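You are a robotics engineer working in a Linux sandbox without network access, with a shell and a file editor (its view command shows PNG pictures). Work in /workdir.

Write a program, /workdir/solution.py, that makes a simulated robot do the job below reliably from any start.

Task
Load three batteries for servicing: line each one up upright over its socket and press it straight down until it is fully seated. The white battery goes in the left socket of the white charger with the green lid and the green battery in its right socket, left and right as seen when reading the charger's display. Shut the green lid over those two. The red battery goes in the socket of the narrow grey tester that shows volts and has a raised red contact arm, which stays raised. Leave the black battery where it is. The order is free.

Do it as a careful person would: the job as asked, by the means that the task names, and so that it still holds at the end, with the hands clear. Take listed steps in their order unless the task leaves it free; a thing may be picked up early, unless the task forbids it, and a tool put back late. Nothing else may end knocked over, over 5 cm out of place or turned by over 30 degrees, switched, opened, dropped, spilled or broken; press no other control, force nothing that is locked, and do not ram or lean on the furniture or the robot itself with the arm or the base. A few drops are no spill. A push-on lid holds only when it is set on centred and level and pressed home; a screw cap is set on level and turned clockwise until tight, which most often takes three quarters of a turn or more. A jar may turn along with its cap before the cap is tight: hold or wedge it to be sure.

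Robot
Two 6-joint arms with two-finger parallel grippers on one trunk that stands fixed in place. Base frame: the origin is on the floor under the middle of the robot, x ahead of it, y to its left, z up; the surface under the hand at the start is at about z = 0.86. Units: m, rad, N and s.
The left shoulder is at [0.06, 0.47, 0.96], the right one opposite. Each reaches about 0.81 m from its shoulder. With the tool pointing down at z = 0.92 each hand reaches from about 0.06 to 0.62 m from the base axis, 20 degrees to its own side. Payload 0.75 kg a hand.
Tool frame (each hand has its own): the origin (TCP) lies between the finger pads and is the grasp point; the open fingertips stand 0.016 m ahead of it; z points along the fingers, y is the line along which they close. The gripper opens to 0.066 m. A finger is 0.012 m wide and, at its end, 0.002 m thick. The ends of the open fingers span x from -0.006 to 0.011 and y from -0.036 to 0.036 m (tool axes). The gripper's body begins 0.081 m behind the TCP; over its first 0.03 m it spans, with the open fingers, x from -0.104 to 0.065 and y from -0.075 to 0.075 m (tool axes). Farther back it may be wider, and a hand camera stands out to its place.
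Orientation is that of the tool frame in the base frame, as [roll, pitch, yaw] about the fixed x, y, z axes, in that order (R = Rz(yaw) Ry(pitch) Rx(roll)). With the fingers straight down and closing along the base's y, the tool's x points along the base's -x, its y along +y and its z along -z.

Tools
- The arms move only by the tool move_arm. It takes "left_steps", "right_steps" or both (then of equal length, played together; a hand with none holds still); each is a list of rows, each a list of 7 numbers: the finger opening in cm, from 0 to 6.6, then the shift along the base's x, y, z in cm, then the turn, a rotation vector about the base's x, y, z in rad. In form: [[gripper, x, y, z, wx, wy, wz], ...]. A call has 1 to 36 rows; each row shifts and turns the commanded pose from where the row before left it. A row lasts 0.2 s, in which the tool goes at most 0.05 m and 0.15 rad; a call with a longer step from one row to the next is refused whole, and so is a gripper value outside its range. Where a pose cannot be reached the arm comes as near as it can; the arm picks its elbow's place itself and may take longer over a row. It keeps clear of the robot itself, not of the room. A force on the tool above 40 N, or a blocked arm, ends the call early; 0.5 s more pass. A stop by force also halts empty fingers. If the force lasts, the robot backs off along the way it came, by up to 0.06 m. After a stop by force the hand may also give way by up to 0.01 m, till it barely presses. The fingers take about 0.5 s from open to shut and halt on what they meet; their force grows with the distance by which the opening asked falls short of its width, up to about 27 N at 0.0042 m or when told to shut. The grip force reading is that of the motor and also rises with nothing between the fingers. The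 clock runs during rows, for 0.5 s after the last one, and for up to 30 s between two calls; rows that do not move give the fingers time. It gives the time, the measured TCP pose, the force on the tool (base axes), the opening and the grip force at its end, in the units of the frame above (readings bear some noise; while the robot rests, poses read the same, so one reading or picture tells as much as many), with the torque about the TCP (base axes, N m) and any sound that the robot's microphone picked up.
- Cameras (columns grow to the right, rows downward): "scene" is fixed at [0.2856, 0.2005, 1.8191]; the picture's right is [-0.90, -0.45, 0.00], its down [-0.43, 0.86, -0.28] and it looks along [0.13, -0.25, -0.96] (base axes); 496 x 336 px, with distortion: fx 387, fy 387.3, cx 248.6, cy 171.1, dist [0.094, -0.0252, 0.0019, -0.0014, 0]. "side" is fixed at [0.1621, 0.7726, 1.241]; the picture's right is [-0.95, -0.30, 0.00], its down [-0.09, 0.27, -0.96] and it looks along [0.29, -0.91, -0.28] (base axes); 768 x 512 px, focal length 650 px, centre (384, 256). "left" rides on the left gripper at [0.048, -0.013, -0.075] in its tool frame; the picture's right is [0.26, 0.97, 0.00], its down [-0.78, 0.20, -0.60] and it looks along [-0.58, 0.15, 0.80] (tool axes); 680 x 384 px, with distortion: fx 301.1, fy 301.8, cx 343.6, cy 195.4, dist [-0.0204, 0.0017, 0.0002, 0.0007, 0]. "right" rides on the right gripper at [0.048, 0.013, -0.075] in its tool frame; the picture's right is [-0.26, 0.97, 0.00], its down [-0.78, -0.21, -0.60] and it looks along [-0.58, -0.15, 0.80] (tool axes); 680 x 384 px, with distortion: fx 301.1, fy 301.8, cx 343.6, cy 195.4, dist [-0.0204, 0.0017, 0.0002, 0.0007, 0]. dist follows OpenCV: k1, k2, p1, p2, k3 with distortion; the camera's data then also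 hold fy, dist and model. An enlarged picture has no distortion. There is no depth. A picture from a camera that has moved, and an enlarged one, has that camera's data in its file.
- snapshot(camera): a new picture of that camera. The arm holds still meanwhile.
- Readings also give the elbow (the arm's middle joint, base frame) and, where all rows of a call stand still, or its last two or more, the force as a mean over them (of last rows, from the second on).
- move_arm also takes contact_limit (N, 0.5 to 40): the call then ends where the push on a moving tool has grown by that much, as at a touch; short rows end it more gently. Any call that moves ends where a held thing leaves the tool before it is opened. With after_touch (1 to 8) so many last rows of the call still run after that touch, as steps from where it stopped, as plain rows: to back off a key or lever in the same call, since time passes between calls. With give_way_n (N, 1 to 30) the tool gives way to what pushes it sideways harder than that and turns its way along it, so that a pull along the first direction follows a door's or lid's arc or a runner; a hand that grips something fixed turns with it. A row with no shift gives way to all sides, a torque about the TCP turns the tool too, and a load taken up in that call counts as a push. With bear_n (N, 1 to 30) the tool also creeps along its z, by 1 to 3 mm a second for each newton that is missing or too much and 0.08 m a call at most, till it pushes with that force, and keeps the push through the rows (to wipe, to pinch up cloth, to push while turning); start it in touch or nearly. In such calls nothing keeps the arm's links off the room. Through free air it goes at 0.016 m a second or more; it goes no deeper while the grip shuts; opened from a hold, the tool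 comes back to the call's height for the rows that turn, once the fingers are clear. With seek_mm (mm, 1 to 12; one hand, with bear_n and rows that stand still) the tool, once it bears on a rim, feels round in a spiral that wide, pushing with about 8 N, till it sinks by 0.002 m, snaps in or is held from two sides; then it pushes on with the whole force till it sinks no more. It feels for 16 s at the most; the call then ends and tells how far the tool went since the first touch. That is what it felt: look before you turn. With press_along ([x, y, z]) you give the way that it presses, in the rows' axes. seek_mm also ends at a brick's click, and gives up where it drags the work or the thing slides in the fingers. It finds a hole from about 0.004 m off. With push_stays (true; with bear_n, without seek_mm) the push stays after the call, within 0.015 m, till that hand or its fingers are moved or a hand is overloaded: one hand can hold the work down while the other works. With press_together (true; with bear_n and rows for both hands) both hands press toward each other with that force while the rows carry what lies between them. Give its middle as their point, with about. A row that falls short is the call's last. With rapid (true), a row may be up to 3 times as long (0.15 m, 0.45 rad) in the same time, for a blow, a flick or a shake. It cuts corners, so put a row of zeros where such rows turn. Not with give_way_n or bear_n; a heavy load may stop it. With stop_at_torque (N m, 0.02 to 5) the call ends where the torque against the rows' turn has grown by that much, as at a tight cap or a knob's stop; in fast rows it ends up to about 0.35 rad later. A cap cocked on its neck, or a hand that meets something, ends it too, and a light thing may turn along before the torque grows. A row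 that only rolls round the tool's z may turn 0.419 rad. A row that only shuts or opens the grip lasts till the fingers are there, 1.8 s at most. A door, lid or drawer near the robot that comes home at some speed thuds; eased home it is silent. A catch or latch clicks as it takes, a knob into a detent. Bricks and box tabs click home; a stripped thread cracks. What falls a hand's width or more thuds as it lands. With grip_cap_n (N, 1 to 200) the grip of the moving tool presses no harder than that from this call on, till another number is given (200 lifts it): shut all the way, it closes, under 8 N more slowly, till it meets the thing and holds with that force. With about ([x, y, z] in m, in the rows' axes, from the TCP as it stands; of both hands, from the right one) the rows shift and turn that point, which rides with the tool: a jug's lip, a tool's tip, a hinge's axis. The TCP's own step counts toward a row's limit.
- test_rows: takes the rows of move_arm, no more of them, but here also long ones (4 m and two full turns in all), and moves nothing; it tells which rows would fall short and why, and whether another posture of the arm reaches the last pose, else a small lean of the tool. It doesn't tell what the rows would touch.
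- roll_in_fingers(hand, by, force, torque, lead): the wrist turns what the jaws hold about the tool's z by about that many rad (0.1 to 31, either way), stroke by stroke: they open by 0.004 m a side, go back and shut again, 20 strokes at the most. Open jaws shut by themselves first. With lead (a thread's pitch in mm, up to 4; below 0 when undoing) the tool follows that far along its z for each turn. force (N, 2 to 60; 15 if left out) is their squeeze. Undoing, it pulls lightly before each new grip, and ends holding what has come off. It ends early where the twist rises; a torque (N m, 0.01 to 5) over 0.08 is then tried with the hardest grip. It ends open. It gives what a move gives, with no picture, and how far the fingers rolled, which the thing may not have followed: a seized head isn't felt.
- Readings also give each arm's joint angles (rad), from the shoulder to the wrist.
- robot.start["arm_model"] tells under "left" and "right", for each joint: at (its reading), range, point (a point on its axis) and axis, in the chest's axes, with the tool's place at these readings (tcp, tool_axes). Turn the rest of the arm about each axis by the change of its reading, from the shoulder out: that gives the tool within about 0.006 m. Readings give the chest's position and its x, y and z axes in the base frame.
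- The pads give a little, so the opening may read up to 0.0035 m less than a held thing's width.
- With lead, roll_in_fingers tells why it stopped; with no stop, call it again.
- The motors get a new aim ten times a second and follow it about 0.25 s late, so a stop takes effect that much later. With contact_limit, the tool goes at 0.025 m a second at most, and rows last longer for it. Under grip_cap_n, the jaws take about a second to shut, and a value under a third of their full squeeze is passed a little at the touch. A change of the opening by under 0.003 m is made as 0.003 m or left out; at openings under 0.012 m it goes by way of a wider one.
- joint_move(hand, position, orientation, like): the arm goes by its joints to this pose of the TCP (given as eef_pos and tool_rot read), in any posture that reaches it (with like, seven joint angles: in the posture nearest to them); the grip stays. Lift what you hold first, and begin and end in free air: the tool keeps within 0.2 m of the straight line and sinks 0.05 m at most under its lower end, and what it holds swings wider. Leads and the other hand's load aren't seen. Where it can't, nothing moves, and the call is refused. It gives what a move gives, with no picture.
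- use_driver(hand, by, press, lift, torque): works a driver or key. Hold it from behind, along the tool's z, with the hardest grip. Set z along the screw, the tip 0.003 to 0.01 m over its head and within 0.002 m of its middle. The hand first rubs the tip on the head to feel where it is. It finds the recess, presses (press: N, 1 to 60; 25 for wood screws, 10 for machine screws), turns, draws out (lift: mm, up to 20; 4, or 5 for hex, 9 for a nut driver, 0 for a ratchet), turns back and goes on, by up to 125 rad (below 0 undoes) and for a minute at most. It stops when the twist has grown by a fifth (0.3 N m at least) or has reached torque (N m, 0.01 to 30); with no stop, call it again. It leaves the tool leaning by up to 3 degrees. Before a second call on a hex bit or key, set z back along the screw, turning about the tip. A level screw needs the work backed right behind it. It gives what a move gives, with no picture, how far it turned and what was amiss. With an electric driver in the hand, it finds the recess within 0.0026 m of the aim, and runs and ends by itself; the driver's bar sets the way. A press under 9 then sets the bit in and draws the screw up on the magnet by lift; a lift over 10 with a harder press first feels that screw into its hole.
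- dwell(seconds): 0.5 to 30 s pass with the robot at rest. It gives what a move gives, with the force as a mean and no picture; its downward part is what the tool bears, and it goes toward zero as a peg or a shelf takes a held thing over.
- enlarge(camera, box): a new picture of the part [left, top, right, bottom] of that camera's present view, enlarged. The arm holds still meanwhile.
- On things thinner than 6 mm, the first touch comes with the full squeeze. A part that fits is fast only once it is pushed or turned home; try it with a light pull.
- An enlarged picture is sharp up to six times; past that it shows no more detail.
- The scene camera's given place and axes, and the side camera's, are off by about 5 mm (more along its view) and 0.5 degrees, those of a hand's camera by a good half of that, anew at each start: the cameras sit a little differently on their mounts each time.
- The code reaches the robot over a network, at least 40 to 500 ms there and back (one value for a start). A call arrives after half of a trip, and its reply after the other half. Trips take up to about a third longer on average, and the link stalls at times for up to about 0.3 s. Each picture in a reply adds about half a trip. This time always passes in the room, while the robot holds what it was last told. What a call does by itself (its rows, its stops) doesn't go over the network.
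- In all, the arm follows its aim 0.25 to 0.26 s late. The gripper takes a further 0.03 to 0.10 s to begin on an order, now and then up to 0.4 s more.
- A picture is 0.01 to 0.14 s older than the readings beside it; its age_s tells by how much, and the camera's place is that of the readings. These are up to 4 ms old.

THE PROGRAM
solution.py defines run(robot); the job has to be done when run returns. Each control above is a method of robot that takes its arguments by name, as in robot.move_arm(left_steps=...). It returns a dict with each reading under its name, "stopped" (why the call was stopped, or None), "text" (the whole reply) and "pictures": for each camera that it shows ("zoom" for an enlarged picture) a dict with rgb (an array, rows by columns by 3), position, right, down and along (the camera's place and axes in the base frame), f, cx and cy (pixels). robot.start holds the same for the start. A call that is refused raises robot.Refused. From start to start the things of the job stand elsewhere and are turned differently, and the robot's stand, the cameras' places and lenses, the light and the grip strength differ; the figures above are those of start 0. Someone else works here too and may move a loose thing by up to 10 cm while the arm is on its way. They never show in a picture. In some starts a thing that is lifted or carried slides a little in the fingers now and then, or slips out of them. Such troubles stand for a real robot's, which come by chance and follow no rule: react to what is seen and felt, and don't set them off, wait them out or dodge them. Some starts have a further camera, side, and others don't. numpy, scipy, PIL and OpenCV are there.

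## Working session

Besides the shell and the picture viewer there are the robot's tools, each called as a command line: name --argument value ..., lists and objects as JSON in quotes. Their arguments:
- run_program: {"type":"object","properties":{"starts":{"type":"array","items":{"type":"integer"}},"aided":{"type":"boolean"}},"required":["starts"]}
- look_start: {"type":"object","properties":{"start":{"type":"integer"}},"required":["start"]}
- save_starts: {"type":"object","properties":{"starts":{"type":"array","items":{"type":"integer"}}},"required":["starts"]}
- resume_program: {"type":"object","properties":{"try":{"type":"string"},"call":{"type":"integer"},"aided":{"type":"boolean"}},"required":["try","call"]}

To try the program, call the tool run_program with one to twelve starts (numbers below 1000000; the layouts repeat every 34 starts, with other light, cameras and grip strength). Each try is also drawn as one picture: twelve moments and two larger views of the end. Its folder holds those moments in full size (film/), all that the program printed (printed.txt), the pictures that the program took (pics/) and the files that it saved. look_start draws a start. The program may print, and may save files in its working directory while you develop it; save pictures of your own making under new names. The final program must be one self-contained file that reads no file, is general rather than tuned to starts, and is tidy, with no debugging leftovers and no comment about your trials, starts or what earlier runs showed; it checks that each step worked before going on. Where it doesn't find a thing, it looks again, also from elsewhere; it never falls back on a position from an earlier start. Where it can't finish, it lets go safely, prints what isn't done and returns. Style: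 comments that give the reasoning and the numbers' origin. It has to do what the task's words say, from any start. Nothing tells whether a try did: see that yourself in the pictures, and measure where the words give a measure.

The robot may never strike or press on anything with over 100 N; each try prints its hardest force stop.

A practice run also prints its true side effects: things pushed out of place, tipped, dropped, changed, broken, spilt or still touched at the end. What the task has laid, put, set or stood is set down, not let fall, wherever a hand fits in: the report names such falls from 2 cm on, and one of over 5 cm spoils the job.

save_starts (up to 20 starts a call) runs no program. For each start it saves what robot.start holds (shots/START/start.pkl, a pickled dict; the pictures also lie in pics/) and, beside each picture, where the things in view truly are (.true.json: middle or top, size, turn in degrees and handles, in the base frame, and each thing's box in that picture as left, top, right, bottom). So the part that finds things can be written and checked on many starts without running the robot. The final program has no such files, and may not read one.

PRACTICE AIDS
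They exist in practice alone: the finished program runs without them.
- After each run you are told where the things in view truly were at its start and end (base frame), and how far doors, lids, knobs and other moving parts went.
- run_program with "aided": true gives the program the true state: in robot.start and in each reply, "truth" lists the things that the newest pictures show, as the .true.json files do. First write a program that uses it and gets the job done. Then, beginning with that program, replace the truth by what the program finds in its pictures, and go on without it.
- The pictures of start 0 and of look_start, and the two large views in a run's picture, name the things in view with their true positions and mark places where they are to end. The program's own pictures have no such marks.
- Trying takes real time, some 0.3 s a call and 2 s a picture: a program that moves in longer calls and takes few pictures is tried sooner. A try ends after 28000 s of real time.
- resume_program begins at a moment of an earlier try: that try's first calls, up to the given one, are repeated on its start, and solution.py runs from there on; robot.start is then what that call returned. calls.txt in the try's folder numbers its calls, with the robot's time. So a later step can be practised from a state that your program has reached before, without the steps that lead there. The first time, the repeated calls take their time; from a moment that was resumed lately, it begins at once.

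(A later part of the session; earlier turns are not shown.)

```bash
cd /workdir && cat dev/p_head.py dev/p_geom.py dev/p_shapes.py dev/p_things.py
```

```text
import collections
import copy
import itertools

import cv2
import numpy as np
from scipy.linalg import block_diag
from scipy.ndimage import gaussian_filter1d
from scipy.optimize import linear_sum_assignment
from scipy.spatial import ConvexHull, cKDTree
from scipy.spatial.transform import Rotation
# ----------------------------------------------------------------------------------------------
# Geometry
# ----------------------------------------------------------------------------------------------
UP = np.array([0.0, 0.0, 1.0])


def unit(v):
    v = np.asarray(v, float)
    return v / np.maximum(np.linalg.norm(v, axis=-1, keepdims=True), 1e-12)


def turn(vector):
    return Rotation.from_rotvec(vector).as_matrix()


def turn_of(matrix):
    return Rotation.from_matrix(matrix).as_rotvec()


def about_y(a):
    return np.array([[np.cos(a), 0, np.sin(a)], [0, 1, 0], [-np.sin(a), 0, np.cos(a)]])


def about_z(a):
    return np.array([[np.cos(a), -np.sin(a), 0], [np.sin(a), np.cos(a), 0], [0, 0, 1]])


class Pose:
    """A rigid placement: pose(x) = R x + p."""

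    def __init__(self, p=(0, 0, 0), R=np.eye(3)):
        self.p, self.R = np.array(p, float), np.array(R, float)

    def __call__(self, points):
        return np.asarray(points, float) @ self.R.T + self.p

    def __matmul__(self, other):
        return Pose(self(other.p), self.R @ other.R)

    def inv(self):
        return Pose(-self.R.T @ self.p, self.R.T)

    def shifted(self, d):
        return Pose(self.p + d, self.R)

    def nudged(self, step, pivot):
        """Shifted by step[:3] and turned by the rotation vector step[3:] about the point pivot."""
        R = turn(step[3:])
        return Pose(pivot + R @ (self.p - pivot) + step[:3], R @ self.R)
# ----------------------------------------------------------------------------------------------
# Shapes: each can be hit by rays, and gives its outline as seen from a point
# ----------------------------------------------------------------------------------------------
def spaced(a, b, step):
    n = max(1, int(np.linalg.norm(b - a) / step))
    return a + np.outer((np.arange(n) + 0.5) / n, b - a)


class Hull:
    """A convex solid, given by its corners, with its edges rounded by `bevel`."""

    def __init__(self, corners, colour, bevel=0.0, weight=1.0, pose=None):
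        self.colour, self.bevel, self.weight, self.pose = colour, bevel, weight, pose or Pose()
        corners = np.array(corners, float)
        hull = ConvexHull(corners)
        self.corners, planes = corners, hull.equations
        self.hull = corners + bevel * np.sign(corners - corners.mean(0))  # corners that enclose it
        self.edges = [(corners[np.intersect1d(hull.simplices[i], hull.simplices[j])], planes[[i, j]])
                      for i, near in enumerate(hull.neighbors) for j in near
                      if j > i and planes[i, :3] @ planes[j, :3] < 0.999]
        self.planes = np.unique(planes.round(7), axis=0) - [0, 0, 0, bevel]
        if bevel:
            # A chamfer along each edge stands for its rounding when rays are cast.
            normals = unit([faces[:, :3].sum(0) for _, faces in self.edges])
            offsets = -(corners @ normals.T).max(0) - bevel
            self.planes = np.vstack([self.planes, np.c_[normals, offsets]])

    def placed(self, pose):
        twin = copy.copy(self)
        twin.pose = pose @ self.pose
        return twin

    def middle(self):
        return self.pose(self.corners.mean(0))

    def gap(self, points):
        """How far the points lie outside the solid, at least (below zero: inside)."""
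        return (self.pose.inv()(points) @ self.planes[:, :3].T + self.planes[:, 3]).max(-1)

    def hit(self, eye, rays):
        """Distance along each ray to the solid (inf for a miss)."""
        height = self.planes[:, :3] @ self.pose.inv()(eye) + self.planes[:, 3]
        slope = rays @ self.pose.R @ self.planes[:, :3].T
        t = -height / np.where(slope == 0, 1e-12, slope)
        enter, leave = np.where(slope < 0, t, 0).max(1), np.where(slope < 0, np.inf, t).min(1)
        return np.where(enter < leave, enter, np.inf)

    def outline(self, eye, step):
        """Points of the silhouette, and the outward normal at each."""
        eye, points, normals = self.pose.inv()(eye), [], []
        for (a, b), faces in self.edges:
            facing = faces[:, :3] @ eye + faces[:, 3] - self.bevel
            if facing[0] * facing[1] < 0:
                n = unit(np.cross(b - a, eye - a))
                n *= np.sign(n @ (a - self.corners.mean(0)))
                line = spaced(a, b, step) + self.bevel * n
                points.append(line)
                normals.append(np.tile(n, (len(line), 1)))
        return self.pose(np.vstack(points)), np.vstack(normals) @ self.pose.R.T


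def box(xs, ys, zs, colour, bevel=0.0, weight=1.0, pose=None):
    spans = [(low + bevel, high - bevel) for low, high in (xs, ys, zs)]
    return Hull(list(itertools.product(*spans)), colour, bevel, weight, pose)


class Rod(Hull):
    """A round solid along z."""

    def __init__(self, radius, zs, colour, weight=1.0, pose=None):
        self.radius, self.zs = radius, zs
        self.colour, self.weight, self.pose = colour, weight, pose or Pose()
        self.corners = np.outer(zs, UP)
        a = np.arange(24) * np.pi / 12
        self.hull = np.vstack([np.c_[radius * np.cos(a), radius * np.sin(a), 0 * a + z] for z in zs])
        self.planes = np.vstack([np.c_[np.cos(a), np.sin(a), 0 * a, 0 * a - radius],
                                 [[0, 0, -1, zs[0]], [0, 0, 1, -zs[1]]]])

    def outline(self, eye, step):
        eye, r = self.pose.inv()(eye), self.radius
        toward, half = np.arctan2(eye[1], eye[0]), np.arccos(min(1.0, r / np.hypot(*eye[:2])))
        points, normals = [], []
        for a in (toward - half, toward + half):
            n = np.array([np.cos(a), np.sin(a), 0])
            points.append(spaced(r * n + self.zs[0] * UP, r * n + self.zs[1] * UP, step))
            normals.append(np.tile(n, (len(points[-1]), 1)))
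        # Of an end that faces the eye the far arc is silhouette, of one that doesn't the near arc.
        for z, out in zip(self.zs, (-1, 1)):
            faces = (eye[2] - z) * out > 0
            middle, span = (toward + np.pi, np.pi - half) if faces else (toward, half)
            count = max(3, int(2 * span * r / step))
            a = middle + span * ((np.arange(count) + 0.5) / count * 2 - 1)
            rim = np.c_[r * np.cos(a), r * np.sin(a), 0 * a + z]
            n = unit(np.cross(np.c_[-np.sin(a), np.cos(a), 0 * a], eye - rim))
            points.append(rim)
            normals.append(n * np.sign(((rim - np.mean(self.zs) * UP) * n).sum(1))[:, None])
        return self.pose(np.vstack(points)), np.vstack(normals) @ self.pose.R.T


def cast(shapes, eye, rays):
    """For each ray the distance to the first shape it meets, and that shape's index (-1: none)."""
    depths = np.array([s.hit(eye, rays) for s in shapes])
    nearest = depths.min(0)
    return nearest, np.where(np.isfinite(nearest), depths.argmin(0), -1)


def gaps(shapes, points):
    return np.min([shape.gap(points) for shape in shapes], axis=0)
# ----------------------------------------------------------------------------------------------
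# The things of the job. Sizes are measured on enlarged pictures; colours are as they show when
# the bench shows as WOOD.
# ----------------------------------------------------------------------------------------------
BENCH = 0.86  # the height of the bench, as the task gives it
WOOD, DARK, STEEL = (175, 135, 85), (38, 34, 31), (165, 158, 150)
SLEEVES = {"white": (190, 178, 162), "green": (52, 100, 42), "red": (150, 35, 25), "black": (35, 31, 27)}
COLOURS, BARE = list(SLEEVES), 4  # what a pixel may show: one of these colours, or else bare bench
CELL_RADIUS, CELL_LENGTH = 0.007, 0.050
FLOOR, RIM = 0.022, 0.044  # a socket's floor and rim over the bench; its 18 mm leave 2 mm a side
HINGE, LID_OPEN = np.array([0.062, 0.0, 0.076]), np.radians(100)

# A device's x runs from its display to its hinge, so whoever reads the display has +y on the left.
SOCKETS = {"white": ("charger", np.array([0.02, 0.03, FLOOR])),
           "green": ("charger", np.array([0.02, -0.03, FLOOR])),
           "red": ("tester", np.array([0.02, 0.0, FLOOR]))}


def mm(*values):
    return np.array(values, float) / 1000


def battery_shapes(colour, shaded=False, lying=False):
    """Body, label, cap and top; z rises from the foot. The cap mirrors the bench or, lying, the ceiling.
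    In the hand's shadow the cap and a white sleeve may be lighter or darker than what is behind them."""
    sleeve = None if shaded and colour == "white" else SLEEVES[colour]
    cap, top = (None, None) if shaded else (None if lying else WOOD, STEEL)
    return [Rod(0.0068, mm(0.4, 36.2), sleeve), Rod(0.00725, mm(3, 33), sleeve),
            Rod(0.00675, mm(36.2, 47.3), cap), Rod(0.0065, mm(47.3, 47.7), top, weight=0.5)]


def socket_shape(colour):
    return box(mm(-12.9, 12.9), mm(-12.9, 12.9), (0, RIM - FLOOR), DARK, 0.0008, pose=Pose(SOCKETS[colour][1]))


def lid_shapes(angle):
    hinge = Pose(HINGE, about_y(angle) @ about_z(np.pi))
    return [box(mm(0.7, 62.2), mm(-49.6, 49.6), mm(-3.1, 4.3), SLEEVES["green"], 0.002, 0.5, hinge),
            box(mm(62, 78.3), mm(-24.8, 24.8), mm(-1.9, 3.4), DARK, 0.0015, 0.5, hinge)]


def charger_shapes():
    """Sockets, case, plinth (its shadow blurs its outline), hinge wall and display."""
    return [socket_shape("white"), socket_shape("green"),
            box(mm(-65, 65), mm(-65, 65), mm(5.6, 22), (195, 182, 168), 0.0048),
            box(mm(-65, 65), mm(-65, 65), mm(2, 9.8), DARK, 0.001, 0.3),
            box(mm(51.5, 64), mm(-49.3, 49.3), mm(20, 73.2), (170, 160, 150), 0.002),
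            box(mm(-53.3, -30), mm(-32.4, 51.2), mm(21.9, 22.4), (8, 14, 6))]


def tester_shapes():
    """Socket, case, plinth, post, display, contact arm and test button."""
    hinge = Pose(mm(62, 0, 79), about_y(LID_OPEN) @ about_z(np.pi))
    return [socket_shape("red"), box(mm(-70, 70), mm(-42.4, 42.4), mm(5.6, 22), (118, 108, 102), 0.0024),
            box(mm(-70, 70), mm(-43, 43), mm(2, 9.8), DARK, 0.001, 0.3),
            box(mm(56.1, 67.9), mm(-11.8, 11.8), mm(22, 75.7), DARK, 0.0015),
            box(mm(-60.8, -34.9), mm(-20.2, 42.3), mm(21.9, 22.4), (160, 160, 130)),
            box(mm(-3.7, 66.9), mm(-9.8, 9.8), mm(-2.5, 2.8), SLEEVES["red"], 0.0015, 0.5, hinge),
            Rod(0.0087, mm(22, 27.5), SLEEVES["red"], pose=Pose(mm(-18, -28, 0)))]


def finger_shapes(gap):
    """Each finger's wedge, knuckle and root in the tool's frame, for that reading of the gap."""
    shapes = []
    for side in (1, -1):
        def across(*span):
            return sorted(side * (gap / 2 + mm(*span)))
        wedge = [*itertools.product(mm(-2.9, 7.4), across(1, 2.8), [0.020]),
                 *itertools.product(mm(-20.5, 17.5), across(5.7, 24.9), [-0.030])]
        shapes += [Hull(wedge, DARK),
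                   Rod(0.0099, across(6, 27.4), DARK, 0.0, Pose(mm(17.7, 0, -48.8), turn([-np.pi / 2, 0, 0]))),
                   box(mm(-21, 20), across(6, 25), mm(-81, -29), DARK, weight=0.0)]
    return shapes


def wrist_shapes():
    """Camera, finger rail, the block opposite the camera, and wrist, in the tool's frame."""
    spans = [((30, 66), (-28, 28), (-100, -66)), ((-35, 35), (-75, 75), (-115, -81)),
             ((-112, -30), (-22, 22), (-140, -90)), ((-40, 40), (-40, 40), (-240, -110))]
    return [box(*(mm(*span) for span in block), DARK) for block in spans]


def placed(shapes, pose):
    return [shape.placed(pose) for shape in shapes]
```

```bash
cd /workdir && cat dev/p_view.py dev/p_hand.py
```

```text
# ----------------------------------------------------------------------------------------------
# Pictures
# ----------------------------------------------------------------------------------------------
def tones(rgb, wood):
    """Red, and the excess of green and of blue over it, all relative to the bench's colour. Shadows on
    the bench change only the first, while white and steel show in the last, bright or shaded."""
    relative = (np.asarray(rgb, np.float32) / np.asarray(wood, np.float32))
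    return relative - relative[..., :1] * np.float32([0, 1, 1])


class View:
    """A picture without its lens distortion, and the camera's pose as given with it."""

    def __init__(self, picture):
        rgb = np.ascontiguousarray(picture["rgb"]).astype(np.float32)
        self.f = np.array([picture["f"], picture.get("fy", picture["f"])], float)
        self.centre = np.array([picture["cx"], picture["cy"]]) - 0.5  # pixel middles lie at +0.5
        self.size = np.array(rgb.shape[1::-1])
        self.valid = np.ones(rgb.shape[:2], bool)
        if picture.get("dist") is not None:
            K = np.array([[self.f[0], 0, self.centre[0]], [0, self.f[1], self.centre[1]], [0, 0, 1]])
            maps = cv2.initUndistortRectifyMap(K, np.array(picture["dist"], float), None, K,
                                               tuple(int(n) for n in self.size), cv2.CV_32FC1)
            rgb = cv2.remap(rgb, *maps, cv2.INTER_CUBIC, borderMode=cv2.BORDER_REPLICATE)
            self.valid = np.all([(m >= 0) & (m <= n - 1) for m, n in zip(maps, self.size)], axis=0)
        self.rgb = np.clip(rgb, 0, 255)
        u, _, vt = np.linalg.svd(np.array([picture["right"], picture["down"], picture["along"]]).T)
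        self.given = Pose(picture["position"], u @ vt)
        self._slopes = {}
        # Light and colour cast differ from camera to camera, so colours are judged against the bench's.
        warmth = np.log((self.rgb[..., :2] + 5) / (self.rgb[..., 1:] + 5))
        woody = np.all((warmth > [0.08, 0.2]) & (warmth < [0.45, 0.65]), axis=2) & (self.rgb[..., 0] > 70)
        self.wood = np.median(self.rgb[woody], axis=0) if woody.mean() > 0.02 else np.array(WOOD, float)
        self.tones = tones(self.rgb, self.wood)
        r, g, b = np.moveaxis(cv2.GaussianBlur(self.tones, (0, 0), 0.7), -1, 0)
        red, green = (g < -0.2 * r) & (r > 0.25), (g > 0.15 * r + 0.04) & (g > b + 0.1 * r)
        black = (r < 0.42) & ~red & ~green
        white = (b > 0.2 * r) & ~black & ~red & ~green
        self.labels = np.select([white, green, red, black], range(4), BARE)  # indices into COLOURS

    def pixels(self, local):
        """Where points in the camera's frame show."""
        return local[..., :2] / np.maximum(local[..., 2:], 1e-4) * self.f + self.centre

    def rays(self, pixels):
        flat = (np.asarray(pixels, float) - self.centre) / self.f
        return unit(np.concatenate([flat, np.ones_like(flat[..., :1])], axis=-1))

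    def shows(self, pixels, margin=3):
        inside = np.all((pixels >= margin) & (pixels <= self.size - 1 - margin), axis=-1)
        at = np.clip(pixels, 0, self.size - 1).astype(int)
        return inside & self.valid[at[..., 1], at[..., 0]]

    def at(self, image, local):
        """The values of an image of this size where points in the camera's frame show."""
        column, row = np.moveaxis(np.rint(np.clip(self.pixels(local), 0, self.size - 1)).astype(int), -1, 0)
        return image[row, column]

    def cover(self, shapes):
        """Which pixels show one of these shapes (in the camera's frame)."""
        mask = np.zeros(self.labels.shape, np.uint8)
        for shape in shapes:
            corners = shape.pose(shape.hull)
            corners[:, 2] = corners[:, 2].clip(0.005)
            cv2.fillConvexPoly(mask, cv2.convexHull(np.rint(self.pixels(corners)).astype(np.int32)), 1)
        return mask > 0

    def slopes(self, blur):
        """Colour gradients (x then y, three channels each) of the picture blurred by so many pixels.

        They are relative to the local brightness and saturate at about a 25 % step, so that an edge
        counts alike in any light and a strong edge cannot outvote several fair ones.
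        """
        if blur not in self._slopes:
            smooth = cv2.GaussianBlur(self.tones, (0, 0), blur)
            g = np.dstack([cv2.Sobel(smooth, -1, 1, 0), cv2.Sobel(smooth, -1, 0, 1)]) * (2.5 * blur / 8)
            knee = 0.25 * (cv2.GaussianBlur(smooth[..., 0], (0, 0), 2 * blur) + 0.3)
            self._slopes[blur] = g / np.sqrt((g * g).sum(2) + knee * knee)[..., None]
        return self._slopes[blur]


def sample(image, pixels):
    """Bilinear values of the image at pixels (any leading shape); zero outside it."""
    flat = pixels.reshape(-1, 2).astype(np.float32)
    grid = np.zeros((-(-len(flat) // 1000) * 1000, 2), np.float32)  # remap takes no long rows
    grid[:len(flat)] = flat
    values = cv2.remap(image, grid.reshape(-1, 1000, 2), None, cv2.INTER_LINEAR)
    return values.reshape(len(grid), -1)[:len(flat)].reshape(*pixels.shape[:-1], -1)


class Edges:
    """The visible outline points of some shapes (in the camera's frame), with the colour step expected
    across each. `others` may hide them or lie behind them; where nothing does, the bench shows. Beside
    a shape whose colour is None any step will do."""

    def __init__(self, view, shapes, others=(), spacing=5.0):
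        eye, everything = np.zeros(3), [*shapes, *others]
        parts = [(i, *s.outline(eye, spacing * np.linalg.norm(s.middle()) / view.f[0]))
                 for i, s in enumerate(shapes) if s.weight and s.middle()[2] > 0.015]
        parts = parts or [(0, np.zeros((0, 3)), np.zeros((0, 3)))]
        owner = np.concatenate([np.full(len(p), i) for i, p, _ in parts])
        points, outward = (np.vstack([part[k] for part in parts]) for k in (1, 2))
        pixels = view.pixels(points)
        normals = unit(outward[:, :2] / view.f)
        keep = (points[:, 2] > 0.015) & view.shows(pixels)
        owner, points, pixels, normals = owner[keep], points[keep], pixels[keep], normals[keep]
        # An outline point shows if its own shape lies just inside it and nothing nearer just outside.
        _, inner = cast(everything, eye, view.rays(pixels - 1.2 * normals))
        depth, outer = cast(everything, eye, view.rays(pixels + 1.2 * normals))
        colours = tones([s.colour or [np.nan] * 3 for s in everything] + [WOOD], WOOD)
        step = colours[outer] - colours[owner]
        contrast = np.linalg.norm(step, axis=1) / (np.linalg.norm(colours[outer] + colours[owner], axis=1) + 0.5)
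        step, contrast = np.nan_to_num(step), np.nan_to_num(contrast, nan=1.0)
        keep = (inner == owner) & (depth > np.linalg.norm(points, axis=1) - 0.0025) & (contrast > 0.08)
        self.owner, self.points, self.pixels, self.normals = owner[keep], points[keep], pixels[keep], normals[keep]
        self.step = unit(step[keep])
        self.weight = np.array([s.weight for s in shapes])[self.owner] * np.minimum(1, contrast[keep] / 0.2)

    def __len__(self):
        return len(self.points)

    def expected_part(self, slopes):
        """How much of the colour slopes across the outline (..., point, colour) is as expected."""
        return np.where(self.step.any(1), (slopes * self.step).sum(-1), np.linalg.norm(slopes, axis=-1))

    def agreement(self, view, blur, pixels):
        """How well the picture's gradients at these pixels match the outline, point by point (1 at best)."""
        at = np.rint(np.clip(pixels, 0, view.size - 1)).astype(int)
        seen = view.slopes(blur)[at[..., 1], at[..., 0]]
        across = seen[..., :3] * self.normals[:, :1] + seen[..., 3:] * self.normals[:, 1:]
        return self.expected_part(across) * np.all(np.abs(at - pixels) < 1, axis=-1)

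    def offsets(self, view, reach):
        """How far along its normal the picture's edge lies from each point, and how clear it is (0 to 1)."""
        t = np.arange(-reach - 3, reach + 3.01, 0.5)
        line = self.pixels[:, None] + t[:, None] * self.normals[:, None]
        side = self.normals[:, None, ::-1] * [1, -1]
        colour = sum(sample(view.tones, line + k * side) for k in range(-2, 3)) / 5
        slope = gaussian_filter1d(colour, 2.0, axis=1, order=1, mode="nearest") * 2
        along = self.expected_part(slope.swapaxes(0, 1)).T
        strength = along.clip(0) * (along / (np.linalg.norm(slope, axis=2) + 1e-6)) ** 2
        peak = (strength[:, 1:-1] >= strength[:, :-2]) & (strength[:, 1:-1] > strength[:, 2:])
        knee = 0.025 * (gaussian_filter1d(colour[..., 0], 4.0, axis=1, mode="nearest") + 0.5)
        clear = (strength ** 2 / (strength ** 2 + knee ** 2))[:, 1:-1] * peak * (np.abs(t[1:-1]) <= reach)
        clear *= view.shows(line[:, 1:-1], 2)
        best = (clear * np.exp(-0.5 * (t[1:-1] / reach) ** 2)).argmax(1)
        rows = np.arange(len(self))
        a, b, c = (along[rows, best + k] for k in range(3))
        fine = np.clip(0.5 * (a - c) / np.minimum(a - 2 * b + c, -1e-6), -1, 1)
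        return t[best + 1] + 0.5 * fine, clear[rows, best]

    def jacobian(self, view, pivot):
        """Pixels along the normal for a shift, and a turn about pivot, of the shapes (camera axes)."""
        m = self.normals * view.f
        g = np.c_[m, -(m * self.points[:, :2]).sum(1) / self.points[:, 2]] / self.points[:, 2:]
        return np.hstack([g, np.cross(self.points - pivot, g)])


Fit = collections.namedtuple("Fit", "pose share count")


def refine(view, shapes, pose, prior, sigma, others=(), reaches=(8, 5, 3, 2, 2), pivot=(0, 0, 0), swell=0.3):
    """Fit the pose (in the camera's frame) of a set of shapes to the picture's edges.

    sigma: how far the pose may lie from `prior`, as three shifts and three turns in the shapes' own
    axes about their point `pivot`. swell: by how many pixels the whole outline may look too wide or
    too narrow. Gives the pose, the share of the outline found within 1.5 pixels of it, and the number
    of outline points.
    """
    share, count = 0.0, 0
    for reach in reaches:
        edges = Edges(view, placed(shapes, pose), others)
        count = len(edges)
        if count < 8:
            return Fit(pose, 0.0, count)
        gap, clear = edges.offsets(view, reach)
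        axes, centre = block_diag(prior.R, prior.R), pose(pivot)
        J = np.c_[edges.jacobian(view, centre) @ axes, np.ones(count)]
        off = np.r_[np.r_[centre - prior(pivot), turn_of(pose.R @ prior.R.T)] @ axes, 0]
        stiff, step = 1 / np.square([*sigma, swell]), np.zeros(7)
        # Neighbouring points share their errors, so each counts as being good to a pixel only.
        for scale in np.array([1.0, 0.6, 0.4, 0.3, 0.3]) * reach:
            w = edges.weight * clear / (1 + ((gap - J @ step) / scale) ** 2) ** 2
            step = np.linalg.solve(J.T @ (w[:, None] * J) + np.diag(stiff), J.T @ (w * gap) - stiff * off)
        pose = pose.nudged(axes @ step[:6], centre)
        share = np.average(clear * (np.abs(gap - J @ step) < 1.5), weights=edges.weight)
    return Fit(pose, share, count)


def sweep(view, shapes, poses, shifts, others=()):
    """Try each pose with each shift (all in the camera's frame; the shifts form a regular grid).
    Gives the best shifted pose for each, the one whose outline agrees most with the picture first."""
    found = []
    for pose in poses:
        pitch = np.linalg.norm(shifts[1] - shifts[0]) * view.f[0] / np.linalg.norm(pose.p)
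        blur = float(np.clip(np.round(0.7 * pitch), 1, 5))
        edges = Edges(view, placed(shapes, pose), others, spacing=2 + 2 * blur)
        if len(edges) >= 6:
            scores = edges.agreement(view, blur, view.pixels(edges.points + shifts[:, None])) @ edges.weight
            found.append((scores.max() / np.sqrt(edges.weight.sum()), pose.shifted(shifts[scores.argmax()])))
    return [pose for _, pose in sorted(found, key=lambda pair: -pair[0])]


def grid(radii, step):
    """Points on a regular grid that reaches so far from the origin along x, y and z."""
    return step * np.array(list(itertools.product(*(range(-n, n + 1) for n in np.rint(np.divide(radii, step)).astype(int)))))


def track(view, shapes, guesses, shifts, sigma, others=(), pivot=(0, 0, 0), swell=0.3):
    """Fit shapes that are expected at the first guess, but may be near any guess moved by any shift."""
    expected = guesses[0]
    fits = [refine(view, shapes, pose, expected, sigma, others, pivot=pivot, swell=swell)
            for pose in [expected, *sweep(view, shapes, guesses, shifts, others)[:3]]]
    return max(fits, key=lambda fit: fit.share * np.sqrt(fit.count))


def skin(shapes, step):
    """Points about `step` apart on the surface of these shapes."""
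    corners = np.vstack([shape.pose(shape.hull) for shape in shapes])
    points = (corners.min(0) + corners.max(0)) / 2 + grid(np.ptp(corners, axis=0) / 2 + step, step)
    return points[np.abs(gaps(shapes, points)) <= step / 2]
# ----------------------------------------------------------------------------------------------
# Arms
# ----------------------------------------------------------------------------------------------
UPPER_ARM, FOREARM, WRIST_TO_TCP = 0.3059, 0.300, 0.200  # from the arm model's joint points


class Setback(Exception):
    """A step did not work out; the hands retire and the bench is surveyed anew."""


def tool_axes(heading, tilt):
    """The tool's orientation with level jaws, leaning by `tilt` from straight down toward `heading`."""
    return about_z(heading) @ about_y(-tilt) @ np.diag([-1.0, 1.0, -1.0])


def forearm_axes(wrist):
    """The forearm's axes (z along it) with the wrist there, counted from the shoulder, and the elbow up."""
    span = np.linalg.norm(wrist)
    droop = np.arccos(np.clip((span ** 2 + FOREARM ** 2 - UPPER_ARM ** 2) / (2 * span * FOREARM), -1, 1))
    return about_z(np.arctan2(wrist[1], wrist[0])) @ about_y(np.arccos(wrist[2] / span) + droop)


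def straight(a, b, step):
    """Poses on the straight way from a (left out) to b, at most `step` metres and 3 * step radians apart."""
    swing = turn_of(b.R @ a.R.T)
    count = max(1, int(np.ceil(max(np.linalg.norm(b.p - a.p), np.linalg.norm(swing) / 3) / step)))
    return [Pose(a.p + s * (b.p - a.p), turn(s * swing) @ a.R) for s in np.arange(1, count + 1) / count]


class Hand:
    """One arm. Its joints lie up to 4 degrees off their readings, so every pose here is the read one
    corrected by the joints' `offsets` and by `shift`, which the hand's camera keeps up to date."""

    def __init__(self, robot, readings, name):
        self.robot, self.readings, self.name = robot, readings, name
        side = 1 if name == "left" else -1
        self.shoulder = np.array([0.06, 0.47 * side, 0.96])
        along, right = unit([-0.577, 0.1528 * side, 0.8022]), unit([0.256 * side, 0.9667, 0])
        self.mount = Pose([0.048, -0.013 * side, -0.075], np.c_[right, np.cross(along, right), along])
        # Parked, the hand hangs over the robot's own base, where it hides none of the bench.
        self.parking = Pose([0.11, 0.2 * side, 1.12], tool_axes(-1.3 * side, 0))
        self.offsets, self.shift = np.zeros(6), np.zeros(3)
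        self.mount_found = self.calibrated = False
        self.opening = self.read("finger_gap")
        self.held, self.colour = None, None  # the battery between the fingers: its pose in the tool's frame

    def read(self, key):
        return np.array(self.readings[f"{self.name}_{key}"], float)

    def wrist(self, pose):
        """The way from the shoulder to the wrist, for a pose of the tool."""
        return pose.p - WRIST_TO_TCP * pose.R[:, 2] - self.shoulder

    def levers(self, reading):
        """How far the tool shifts and turns for a radian at each of the six joints."""
        wrist = self.wrist(reading)
        axes = forearm_axes(wrist)
        across, along, tool = axes[:, 1], axes[:, 2], reading.R[:, 2]
        turns = np.array([UP, across, across, along, unit(np.cross(along, tool)), tool])
        pivots = self.shoulder + np.array([0 * UP, 0 * UP, wrist - FOREARM * along, wrist, wrist, wrist])
        return np.hstack([np.cross(turns, reading.p - pivots), turns]).T

    def error(self, reading):
        return self.levers(reading) @ self.offsets + [*self.shift, 0, 0, 0]

    def reading(self):
        return Pose(self.read("eef_pos"), Rotation.from_euler("xyz", self.read("tool_rot")).as_matrix())

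    def as_read(self, pose):
        """What the readings will be when the tool has this pose."""
        return pose.nudged(-self.error(pose), pose.p)

    def as_true(self, reading):
        return reading.nudged(self.error(reading), reading.p)

    def pose(self):
        return self.as_true(self.reading())

    def camera(self):
        return self.pose() @ self.mount

    def correct(self, camera):
        """Take the camera's pose as a picture has shown it. The turn is put down to the joints, and the
        shift to the scene camera, by which all places were found."""
        now, true = self.pose(), camera @ self.mount.inv()
        self.offsets = self.offsets + np.linalg.lstsq(self.levers(self.reading()),
                                                      [0, 0, 0, *turn_of(true.R @ now.R.T)], rcond=0.01)[0]
        self.shift = self.shift + true.p - self.pose().p

    def bearing(self, point):
        return np.arctan2(*(point - self.shoulder)[1::-1])

    def heading(self, pose):
        """Which way the tool faces, counted to within half a turn of the way from the shoulder."""
        bearing = self.bearing(pose.p)
        x, y, _ = about_z(-bearing) @ pose.R[:, 1]
        return bearing + np.arctan2(-x, y)

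    def posture(self, pose):
        """For a pose of the tool: the way from shoulder to wrist, and the wrist's roll, bend and twist."""
        reading = self.as_read(pose)
        wrist = self.wrist(reading)
        M = forearm_axes(wrist).T @ reading.R
        return np.array([*wrist, np.arctan2(M[1, 2], M[0, 2]), np.arccos(np.clip(M[2, 2], -1, 1)),
                         np.arctan2(M[2, 1], -M[2, 0])])

    def swing(self, a, b, step):
        """Like `straight`, for long ways. Here it is the wrist that goes straight, while its joints turn
        evenly, so that the whole way is within reach if its ends are."""
        def poses(count):
            for *wrist, roll, bend, twist in np.linspace(self.posture(a), self.posture(b), count + 1):
                R = forearm_axes(np.array(wrist)) @ about_z(roll) @ about_y(bend) @ about_z(twist)
                yield self.as_true(Pose(self.shoulder + wrist + WRIST_TO_TCP * R[:, 2], R))

        coarse = list(poses(10))
        longest = max(len(straight(*pair, step / 10)) for pair in zip(coarse, coarse[1:]))
        return [*list(poses(longest))[1:-1], b]

    def raised(self, pose, height):
        """The pose lifted to this height over the bench, and drawn in as far as the arm's reach demands."""
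        pose = pose.shifted(max(0, BENCH + height - pose.p[2]) * UP)
        wrist = self.wrist(self.as_read(pose))
        room = np.sqrt(max(0.58 ** 2 - wrist[2] ** 2, 0.01))
        return pose.shifted(wrist * [1, 1, 0] * min(0, room / np.hypot(*wrist[:2]) - 1))

    def strain(self, poses):
        """A cost that grows as the worst of these poses nears the arm's limits: 0.606 m of reach, a
        straight wrist (where the forearm would whirl), and the ends of the wrist's joints."""
        *wrist, roll, bend, twist = np.array([self.posture(pose) for pose in poses]).T
        span = np.linalg.norm(wrist, axis=0)
        nearness = [(span - 0.57) / 0.015, (0.24 - span) / 0.03, (0.45 - bend) / 0.15, (bend - 1.9) / 0.15,
                    (np.abs(roll) - 1.3) / 0.6, (np.abs(twist) - 1.6) / 0.65]
        worst = np.max(nearness, axis=1).clip(0)
        return np.inf if worst.max() > 1.9 else np.sum(worst ** 2)

    def follow(self, poses, still=1):
        """Play rows through these poses, counted from where the hand is; False if it fell short."""
        poses = [self.as_read(pose) for pose in (self.pose(), *poses)]
        grip = float(np.clip(100 * self.opening, 0, 6.6))
        rows = [[grip, *(100 * (b.p - a.p)).tolist(), *turn_of(b.R @ a.R.T).tolist()]
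                for a, b in zip(poses, poses[1:])] + [[grip, 0, 0, 0, 0, 0, 0]] * still
        for first in range(0, len(rows), 36):
            reply = self.robot.move_arm(**{f"{self.name}_steps": rows[first:first + 36]})
            self.readings.update(reply)
            if self.held and self.read("finger_gap") < CELL_RADIUS:
                self.held, self.colour = None, None
                raise Setback(f"the battery has slipped out of the {self.name} hand")
            if reply["stopped"]:
                raise Setback(f"the {self.name} arm was stopped: {reply['stopped']}")
            if any("out of reach" in key for key in reply):
                return False
        return True

    def glide(self, *targets, step=0.01):
        poses = [self.pose(), *targets]
        return self.follow([pose for a, b in zip(poses, poses[1:]) for pose in straight(a, b, step)])

    def settle(self, target, near, step=0.008, tries=6):
        """Go until the readings are within `near` of the target. Friction leaves the joints short of
        their aim, so what is missing is asked for again."""
        shortfalls = 0
        for left in range(tries, -1, -1):
            now = self.pose()
            if np.all(np.abs(target.p - now.p) <= near) and np.linalg.norm(turn_of(target.R @ now.R.T)) < 0.03:
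                return True
            if not left or shortfalls == 2:
                return False
            shortfalls += not self.glide(target, step=step)

    def creep(self, start, target, step=0.006):
        """Follow a line closely and slowly. When the shoulder reverses it sticks for about 25 mm of the
        way, so that the tool would dip by as much in a single move toward the robot."""
        for pose in straight(start, target, step):
            self.glide(pose, step=0.0015)
            self.settle(pose, 0.0035, step=0.002, tries=4)

    def set_fingers(self, opening):
        self.opening = opening
        self.follow([], still=4)

    def look(self):
        return take(self.robot, self.name)

    def fingers(self):
        return placed(finger_shapes(self.read("finger_gap")), self.mount.inv())

    def load(self):
        return placed(battery_shapes(self.colour), self.mount.inv() @ self.held) if self.held else []

    def find_mount(self, view):
        """The camera sits some 3 mm off its given place, and more along its view; the open fingers show how."""
        fit = track(view, finger_shapes(self.read("finger_gap")), [self.mount.inv()], grid(mm(12, 12, 24), 0.0012),
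                    [0.004] * 3 + [0.005] * 3, pivot=self.mount.p)
        if fit.share < 0.6:
            raise Setback(f"the {self.name} camera does not make out its fingers")
        self.mount, self.mount_found = fit.pose.inv(), True


def take(robot, camera, box=None):
    reply = robot.snapshot(camera=camera) if box is None else robot.enlarge(camera=camera, box=[int(n) for n in box])
    return View(reply["pictures"][camera if box is None else "zoom"])
```

```bash
cd /workdir && cat dev/p_find.py dev/p_bench.py
```

```text
# ----------------------------------------------------------------------------------------------
# Finding things in a picture. `camera` is the camera's pose and `scenery` the shapes of other
# things that are known, both in the base frame.
# ----------------------------------------------------------------------------------------------
FREE, FIXED = 1.0, 1e-4  # spreads for what a fit may and may not change
MIDDLE = np.array([0.0, 0.0, CELL_LENGTH / 2])  # of a battery, in its own frame


def find_device(view, camera, shapes, last):
    """Fit a device where it was last seen or, failing that, anywhere in reach with its display more or
    less toward the robot."""
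    eye = camera.inv()

    def fit_at(pose):
        fit = refine(view, shapes, pose, pose, (0.01, 0.01, FIXED, FIXED, FIXED, 0.2), reaches=(4, 3, 2, 2))
        return fit._replace(pose=camera @ fit.pose)

    fits = [fit_at(eye @ last)] if last else []
    if not fits or fits[0].share < 0.7:
        guesses = [eye @ Pose([0.5, 0, BENCH] + spot, about_z(yaw))
                   for spot in grid((0.16, 0.32, 0), 0.16) for yaw in np.radians(np.arange(-50, 51, 10))]
        fits += map(fit_at, sweep(view, shapes, guesses, grid((0.08, 0.08, 0), 0.005) @ eye.R.T)[:5])
    return max(fits, key=lambda fit: fit.share * fit.count, default=Fit(None, 0.0, 0))


def find_lid(view, charger):
    """The angle of the lid of a charger at this pose (camera frame). The hinge holds nothing, so the lid is
    open, shut, or propped at 32 degrees on a battery that stands on the rim of its socket."""
    def share(angle):
        return refine(view, lid_shapes(angle), charger, charger, [FIXED] * 6, reaches=(2,),
                      others=placed(charger_shapes(), charger)).share

    return max((LID_OPEN, 0.0, np.radians(32)), key=share)


def likeness(view, middles, axis, covered):
    """How far the colours round each of these middles are those of a battery along `axis` (camera frame):
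    a sleeve of one colour, a steel top, and bench all round except where `covered` by a known thing.
    Gives that (0 to 1), and for each colour how many pixels of the sleeve speak for it."""
    sight = unit(middles)
    side = unit(np.cross(axis, sight))
    front, rise = np.cross(axis, side), np.cross(sight, side)
    facing = -sight @ axis
    slant = np.sqrt(1 - facing ** 2)
    sleeve = [middles + (h - MIDDLE[2]) * axis + CELL_RADIUS * (np.cos(a) * front + np.sin(a) * side)
              for h in mm(4, 13, 22, 31) for a in (-0.95, -0.45, 0, 0.45, 0.95)]
    ring = np.arange(8) * np.pi / 4
    top = [middles + (0.0477 - MIDDLE[2]) * axis + 0.0045 * (np.cos(a) * front + np.sin(a) * side) for a in ring]
    margin = 0.0035
    length = (MIDDLE[2] * slant + CELL_RADIUS * np.abs(facing) + margin)[:, None]
    around = [middles + u * length * rise + v * (CELL_RADIUS + margin) * side
              for u, v in [(-1, 0), (1, 0), *itertools.product((-0.8, -0.3, 0.3, 0.8), (-1, 1))]]
    sleeve, top, around = np.array(sleeve), np.array(top), np.array(around)
    own = np.array([(view.at(view.labels, sleeve) == k).mean(0) for k in range(len(COLOURS))]).T
    # Half of a coloured sleeve may be white print, and a quarter of the white one black print.
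    votes = (own * [1, 3, 3, 1.7]) ** 2
    votes *= own.sum(1, keepdims=True) / (votes.sum(1, keepdims=True) + 1e-9)
    steel = (view.at(view.labels, top) == COLOURS.index("white")).mean(0)
    near = view.at(view.labels, around)
    free = ((near == BARE) | view.at(covered, around) & (near != votes.argmax(1))).mean(0)
    sleeve_area, top_area = 0.036 * 2 * CELL_RADIUS * slant, np.pi * CELL_RADIUS ** 2 * facing.clip(0)
    # The top counts double: it is always lit, while a white sleeve in the shade looks like the bench.
    score = (sleeve_area * own.sum(1) + 2 * top_area * steel) / (sleeve_area + 2 * top_area) * free ** 2
    whole = view.shows(view.pixels(np.vstack([sleeve, top])), 0).all(0)
    return score * whole, votes * (sleeve_area * (view.f[0] / np.linalg.norm(middles, axis=1)) ** 2)[:, None]


def capped(view, pose):
    """How surely a lying battery has its cap at the end where this pose (camera frame) has it (0 to 1).
    The cap is grey, and darker than a white sleeve."""
    side = unit(np.cross(pose.R[:, 2], pose.p))
    front = np.cross(pose.R[:, 2], side)
    ring = CELL_RADIUS * np.array([np.cos(a) * front + np.sin(a) * side for a in np.linspace(-0.9, 0.9, 9)])
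    foot, cap = (pose(np.outer(heights, UP))[:, None] + ring for heights in mm((2, 4, 6, 8), (39, 41, 43, 45)))
    grey = [np.mean(view.at(view.labels, end) == COLOURS.index("white")) for end in (foot, cap)]
    light = [np.median(view.at(view.rgb, end)) for end in (foot, cap)]
    return grey[1] if grey[0] < grey[1] - 0.3 or light[0] > light[1] else 0.0


class Cell:
    """What looks like a battery at rest: its pose, how much it looks like one (0 to 1), and for each
    colour how many pixels of its sleeve have shown it."""

    def __init__(self, pose, quality, votes):
        self.pose, self.quality, self.votes = pose, quality, votes
        self.doubts = 0  # how often a hand's camera has failed to see it there

    def belief(self, colour):
        """Seen from straight above a battery shows no sleeve, and may then be of any colour."""
        return self.quality * 0.4 ** self.doubts * (self.votes[COLOURS.index(colour)] + 10) / (self.votes.sum() + 40)

    def middle(self):
        return self.pose(MIDDLE)

    def stands(self):
        return self.pose.R[2, 2] > 0.7


def find_cells(view, camera, spots, scenery, fallen):
    """The batteries that stand at any of these spots of the bench, or lie there if any may have `fallen`."""
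    eye = camera.inv()
    others = placed(scenery, eye)
    covered = view.cover(others)
    spots = spots[view.shows(view.pixels(eye(spots + CELL_RADIUS * UP)), -50)]
    spots = spots[gaps(scenery, spots + CELL_RADIUS * UP) > CELL_RADIUS / 2]
    seeds = []
    for R in [np.eye(3)] + [about_z(a) @ about_y(np.pi / 2) for a in np.arange(16 * fallen) * np.pi / 8]:
        stands = R[2, 2] > 0.5
        middles = eye(spots + (MIDDLE[2] if stands else CELL_RADIUS) * UP)
        middles = middles[stands | (view.at(view.labels, middles) != BARE)]
        scores, _ = likeness(view, middles, eye.R @ R[:, 2], covered)
        middles, scores = middles[scores > 0.3], scores[scores > 0.3]
        seen = cast(others, np.zeros(3), unit(middles))[0] > np.linalg.norm(middles, axis=1)
        seeds += [(score, Pose(middle - eye.R @ R @ MIDDLE, eye.R @ R), stands)
                  for score, middle in zip(scores[seen], middles[seen])]

    def overlap(a, b):
        return np.linalg.norm(np.cross(a(MIDDLE), unit(b(MIDDLE)))) < 2 * CELL_RADIUS

    tried, found = [], []
    for _, pose, stands in sorted(seeds, key=lambda seed: -seed[0]):
        if any(overlap(pose, other) and pose.R[:, 2] @ other.R[:, 2] > 0.5 for other in tried):
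            continue
        tried.append(pose)
        votes = likeness(view, pose(MIDDLE)[None], pose.R[:, 2], covered)[1][0]
        if not stands and COLOURS[votes.argmax()] == "black":
            continue  # that one is never handled, and a bend of cord looks much like it
        # It may shift along the bench and turn about the vertical; the camera's height is less sure.
        shapes = battery_shapes(COLOURS[votes.argmax()], lying=not stands)
        if stands:
            fit = refine(view, shapes, pose, pose, (0.01, 0.01, 0.004, 0.01, 0.01, FIXED), others, (5, 3, 2, 2), MIDDLE)
        else:
            fit = track(view, shapes, [pose], grid((0, 0.002, 0.016), 0.001) @ pose.R.T,
                        (0.004, 0.01, 0.02, 0.3, 0.01, FIXED), others, MIDDLE)
        score, votes = likeness(view, fit.pose(MIDDLE)[None], fit.pose.R[:, 2], covered)
        score *= 1 if stands else np.sqrt(capped(view, fit.pose))
        if fit.share > 0.35 and fit.share * score[0] > 0.25:
            found.append((fit.share * score[0], fit.pose, votes[0]))
    return [Cell(camera @ pose, quality, votes) for quality, pose, votes in found
            if not any(overlap(pose, other) for better, other, _ in found if better > quality)]
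# ----------------------------------------------------------------------------------------------
# What is on the bench. Places are as the scene camera gives them: all off by the same few
# millimetres, which each hand takes up when its own camera sights a thing.
# ----------------------------------------------------------------------------------------------
SPOTS = [0.5, 0, BENCH] + grid((0.27, 0.62, 0), 0.0025)  # the part of the bench that a hand can reach
Obstacles = collections.namedtuple("Obstacles", "shapes points")  # the known things; points on all things


class Bench:
    def __init__(self, robot):
        self.robot = robot
        self.places = {"charger": None, "tester": None}
        self.lid = LID_OPEN
        self.cells = []  # the batteries that rest on the bench
        self.seated, self.carried = set(), set()  # the colours of the others
        self.upset = False  # whether anything has gone wrong, so that a battery may have fallen
        self.clutter = self.free = np.zeros((0, 3))  # points in other things, and on the bare bench

    def socket(self, colour):
        """The middle of the floor of the socket that is meant for this battery."""
        device, floor = SOCKETS[colour]
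        return self.places[device](floor)

    def shapes(self, device):
        """A device and the batteries seated in it, in its own frame."""
        shapes = charger_shapes() + lid_shapes(self.lid) if device == "charger" else tester_shapes()
        for colour in self.seated:
            if SOCKETS[colour][0] == device:
                shapes += placed(battery_shapes(colour), Pose(SOCKETS[colour][1]))
        return shapes

    def scenery(self, but=None):
        return [shape for device, place in self.places.items() if device != but
                for shape in placed(self.shapes(device), place)]

    def loose(self, but=None):
        return [shape for colour, cell in self.named().items() if cell is not but
                for shape in placed(battery_shapes(colour), cell.pose)]

    def obstacles(self, but=None):
        """All that a hand must keep clear of, but for one battery or device."""
        things = [placed(self.shapes(device), place) for device, place in self.places.items() if device != but]
        things += [placed(battery_shapes("black"), cell.pose) for cell in self.cells if cell is not but]
        points = np.vstack([self.clutter, *(skin(shapes, 0.005) for shapes in things)])
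        return Obstacles([shape for shapes in things for shape in shapes], cKDTree(points))

    def vacant(self, colour):
        """Spots with 5 cm of bare bench all round, those in front of this battery's socket first."""
        spots = self.free[self.obstacles().points.query(self.free)[0] > 0.05]
        return spots[np.argsort(np.linalg.norm(spots - self.socket(colour) + [0.18, 0, 0], axis=1))[:450:15]]

    def named(self):
        """The loose batteries by colour. There is one of each, so the likeliest pairing is taken."""
        colours = [colour for colour in COLOURS if colour not in self.seated | self.carried]
        beliefs = np.array([[cell.belief(colour) for cell in self.cells] for colour in colours])
        return {colours[i]: self.cells[j] for i, j in zip(*linear_sum_assignment(-np.log(beliefs)))}

    def believed(self, colour):
        cell = self.named().get(colour)
        return cell.belief(colour) if cell else 0.0

    def add(self, cells, earlier=()):
        """Take in batteries just found. What was learnt `earlier` of one in the same place still holds."""
        for cell in cells:
            for twin in [*self.cells, *earlier]:
                if np.linalg.norm(twin.middle() - cell.middle()) < 2 * CELL_RADIUS:
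                    cell.votes, cell.doubts = cell.votes + twin.votes, twin.doubts
                    if twin in self.cells:
                        self.cells.remove(twin)
                    break
            self.cells.append(cell)

    def survey(self):
        """Look the bench over with the scene camera."""
        view = take(self.robot, "scene")
        for device in self.places:
            self.locate(view, device)
            if device == "tester" or self.lid == LID_OPEN:
                self.check_sockets(view, device)
        self.count_cells(view)
        self.map_clutter(view)

    def locate(self, view, device):
        fit = find_device(view, view.given, self.shapes(device), self.places[device])
        if device == "charger" and fit.pose:
            lid = find_lid(view, view.given.inv() @ fit.pose)
            if lid != self.lid:
                self.lid = lid
                fit = find_device(view, view.given, self.shapes(device), fit.pose)
        if fit.share < 0.4:
            raise Setback(f"the {device} is not to be seen")
        self.places[device] = fit.pose

    def enlarge(self, view, pixel):
        """The part of the scene camera's view round this pixel, enlarged fourfold."""
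        width = view.size // 4
        corner = np.clip(pixel - width / 2, 0, view.size - width)
        return take(self.robot, "scene", [*corner, *(corner + width)])

    def check_sockets(self, view, device):
        """A socket is black inside and out. The cap of a battery in it shows over twice as bright."""
        place = view.given.inv() @ self.places[device]
        zoom = self.enlarge(view, view.pixels(place([0.02, 0, RIM])))
        place, light = zoom.given.inv() @ self.places[device], zoom.rgb.max(2)
        for colour, (owner, floor) in SOCKETS.items():
            if owner == device:
                socket = zoom.cover([socket_shape(colour).placed(place)])
                battery = placed(battery_shapes(colour), place @ Pose(floor))
                cap, rim = socket & zoom.cover(battery[2:]), socket & ~zoom.cover(battery)
                filled = light[cap].mean() > 1.6 * np.median(light[rim])
                self.seated = self.seated | {colour} if filled else self.seated - {colour}

    def count_cells(self, view):
        """In the whole picture a battery is a speck of six pixels, so parts of it are enlarged fourfold:
        first where batteries were and where specks are, then the rest, until all are found."""
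        earlier, self.cells = self.cells, []
        eye, width = view.given.inv(), view.size // 4
        bare = (view.labels == BARE).astype(np.float32)
        specks = (1 - bare) * (cv2.blur(bare, (21, 21)) > 0.8) * ~view.cover(placed(self.scenery(), eye))
        spots = SPOTS[view.shows(view.pixels(eye(SPOTS)), 10)]
        worth = view.at(cv2.blur(bare, (31, 31)) + 300 * specks, eye(spots))
        for cell in earlier:
            worth[np.linalg.norm(spots - cell.middle(), axis=1) < 0.03] += 100
        for _ in range(10):
            unknown = [colour for colour in COLOURS if colour not in self.seated | self.carried
                       and self.believed(colour) < 0.2]
            heat = np.zeros(bare.shape, np.float32)
            np.add.at(heat, tuple(view.pixels(eye(spots)).astype(int).T[::-1]), worth)
            heat = cv2.boxFilter(heat, -1, tuple(int(n) for n in width - 30), normalize=False,
                                 borderType=cv2.BORDER_CONSTANT)
            if not unknown or heat.max() < 200:
                break
            middle = np.unravel_index(cv2.GaussianBlur(heat, (0, 0), 5).argmax(), heat.shape)
            zoom = self.enlarge(view, np.array(middle[::-1]))
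            self.add(find_cells(zoom, zoom.given, SPOTS, self.scenery(), self.upset), earlier)
            worth[zoom.shows(zoom.pixels(zoom.given.inv()(spots)), 35)] = 0

    def map_clutter(self, view):
        """One picture tells no heights. So whatever isn't bench or a known thing counts as high as the
        picture allows: up to 0.15 m, or 0.035 m if it is under 3.5 cm wide (cords, pens)."""
        eye, tone = view.given.inv(), cv2.blur(view.tones, (3, 3))
        wood = np.all(np.abs(tone[..., 1:]) < 0.12 * tone[..., :1], axis=2) & (tone[..., 0] > 0.6)
        _, parts, stats, _ = cv2.connectedComponentsWithStats(opened(wood, 7).astype(np.uint8))
        rows, columns = np.nonzero((parts > 0) & (stats[parts, cv2.CC_STAT_AREA] > 0.01 * wood.size))
        top = np.zeros(wood.shape, np.uint8)
        if len(rows):
            cv2.fillConvexPoly(top, cv2.convexHull(np.c_[columns, rows].astype(np.int32)), 1)
        known = view.cover(placed(self.scenery() + self.loose(), eye))
        known = cv2.dilate(known.astype(np.uint8), np.ones((7, 7))) > 0
        other = opened((view.labels != BARE) & ~known, 2)
        feet = [0.55, 0, BENCH] + grid((0.4, 0.75, 0), 0.01)
        feet = feet[view.shows(view.pixels(eye(feet))) & (view.at(cv2.erode(top, np.ones((17, 17))), eye(feet)) > 0)]
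        heights = np.arange(0.005, 0.15, 0.01)
        points = feet + np.outer(heights, UP)[:, None]
        wide = opened(other, int(0.035 * view.f[0] / (view.given.p[2] - BENCH)))
        solid = np.where(heights[:, None] < 0.04, view.at(other, eye(points)), view.at(wide, eye(points)))
        self.clutter = points[np.logical_and.accumulate(solid)]
        self.free = feet[view.at(opened(wood, 25) & (cv2.erode(top, np.ones((35, 35))) > 0), eye(feet))]


def opened(mask, width):
    """The mask without what is narrower than so many pixels."""
    disc = cv2.getStructuringElement(cv2.MORPH_ELLIPSE, (width, width))
    return cv2.morphologyEx(mask.astype(np.uint8), cv2.MORPH_OPEN, disc) > 0
```

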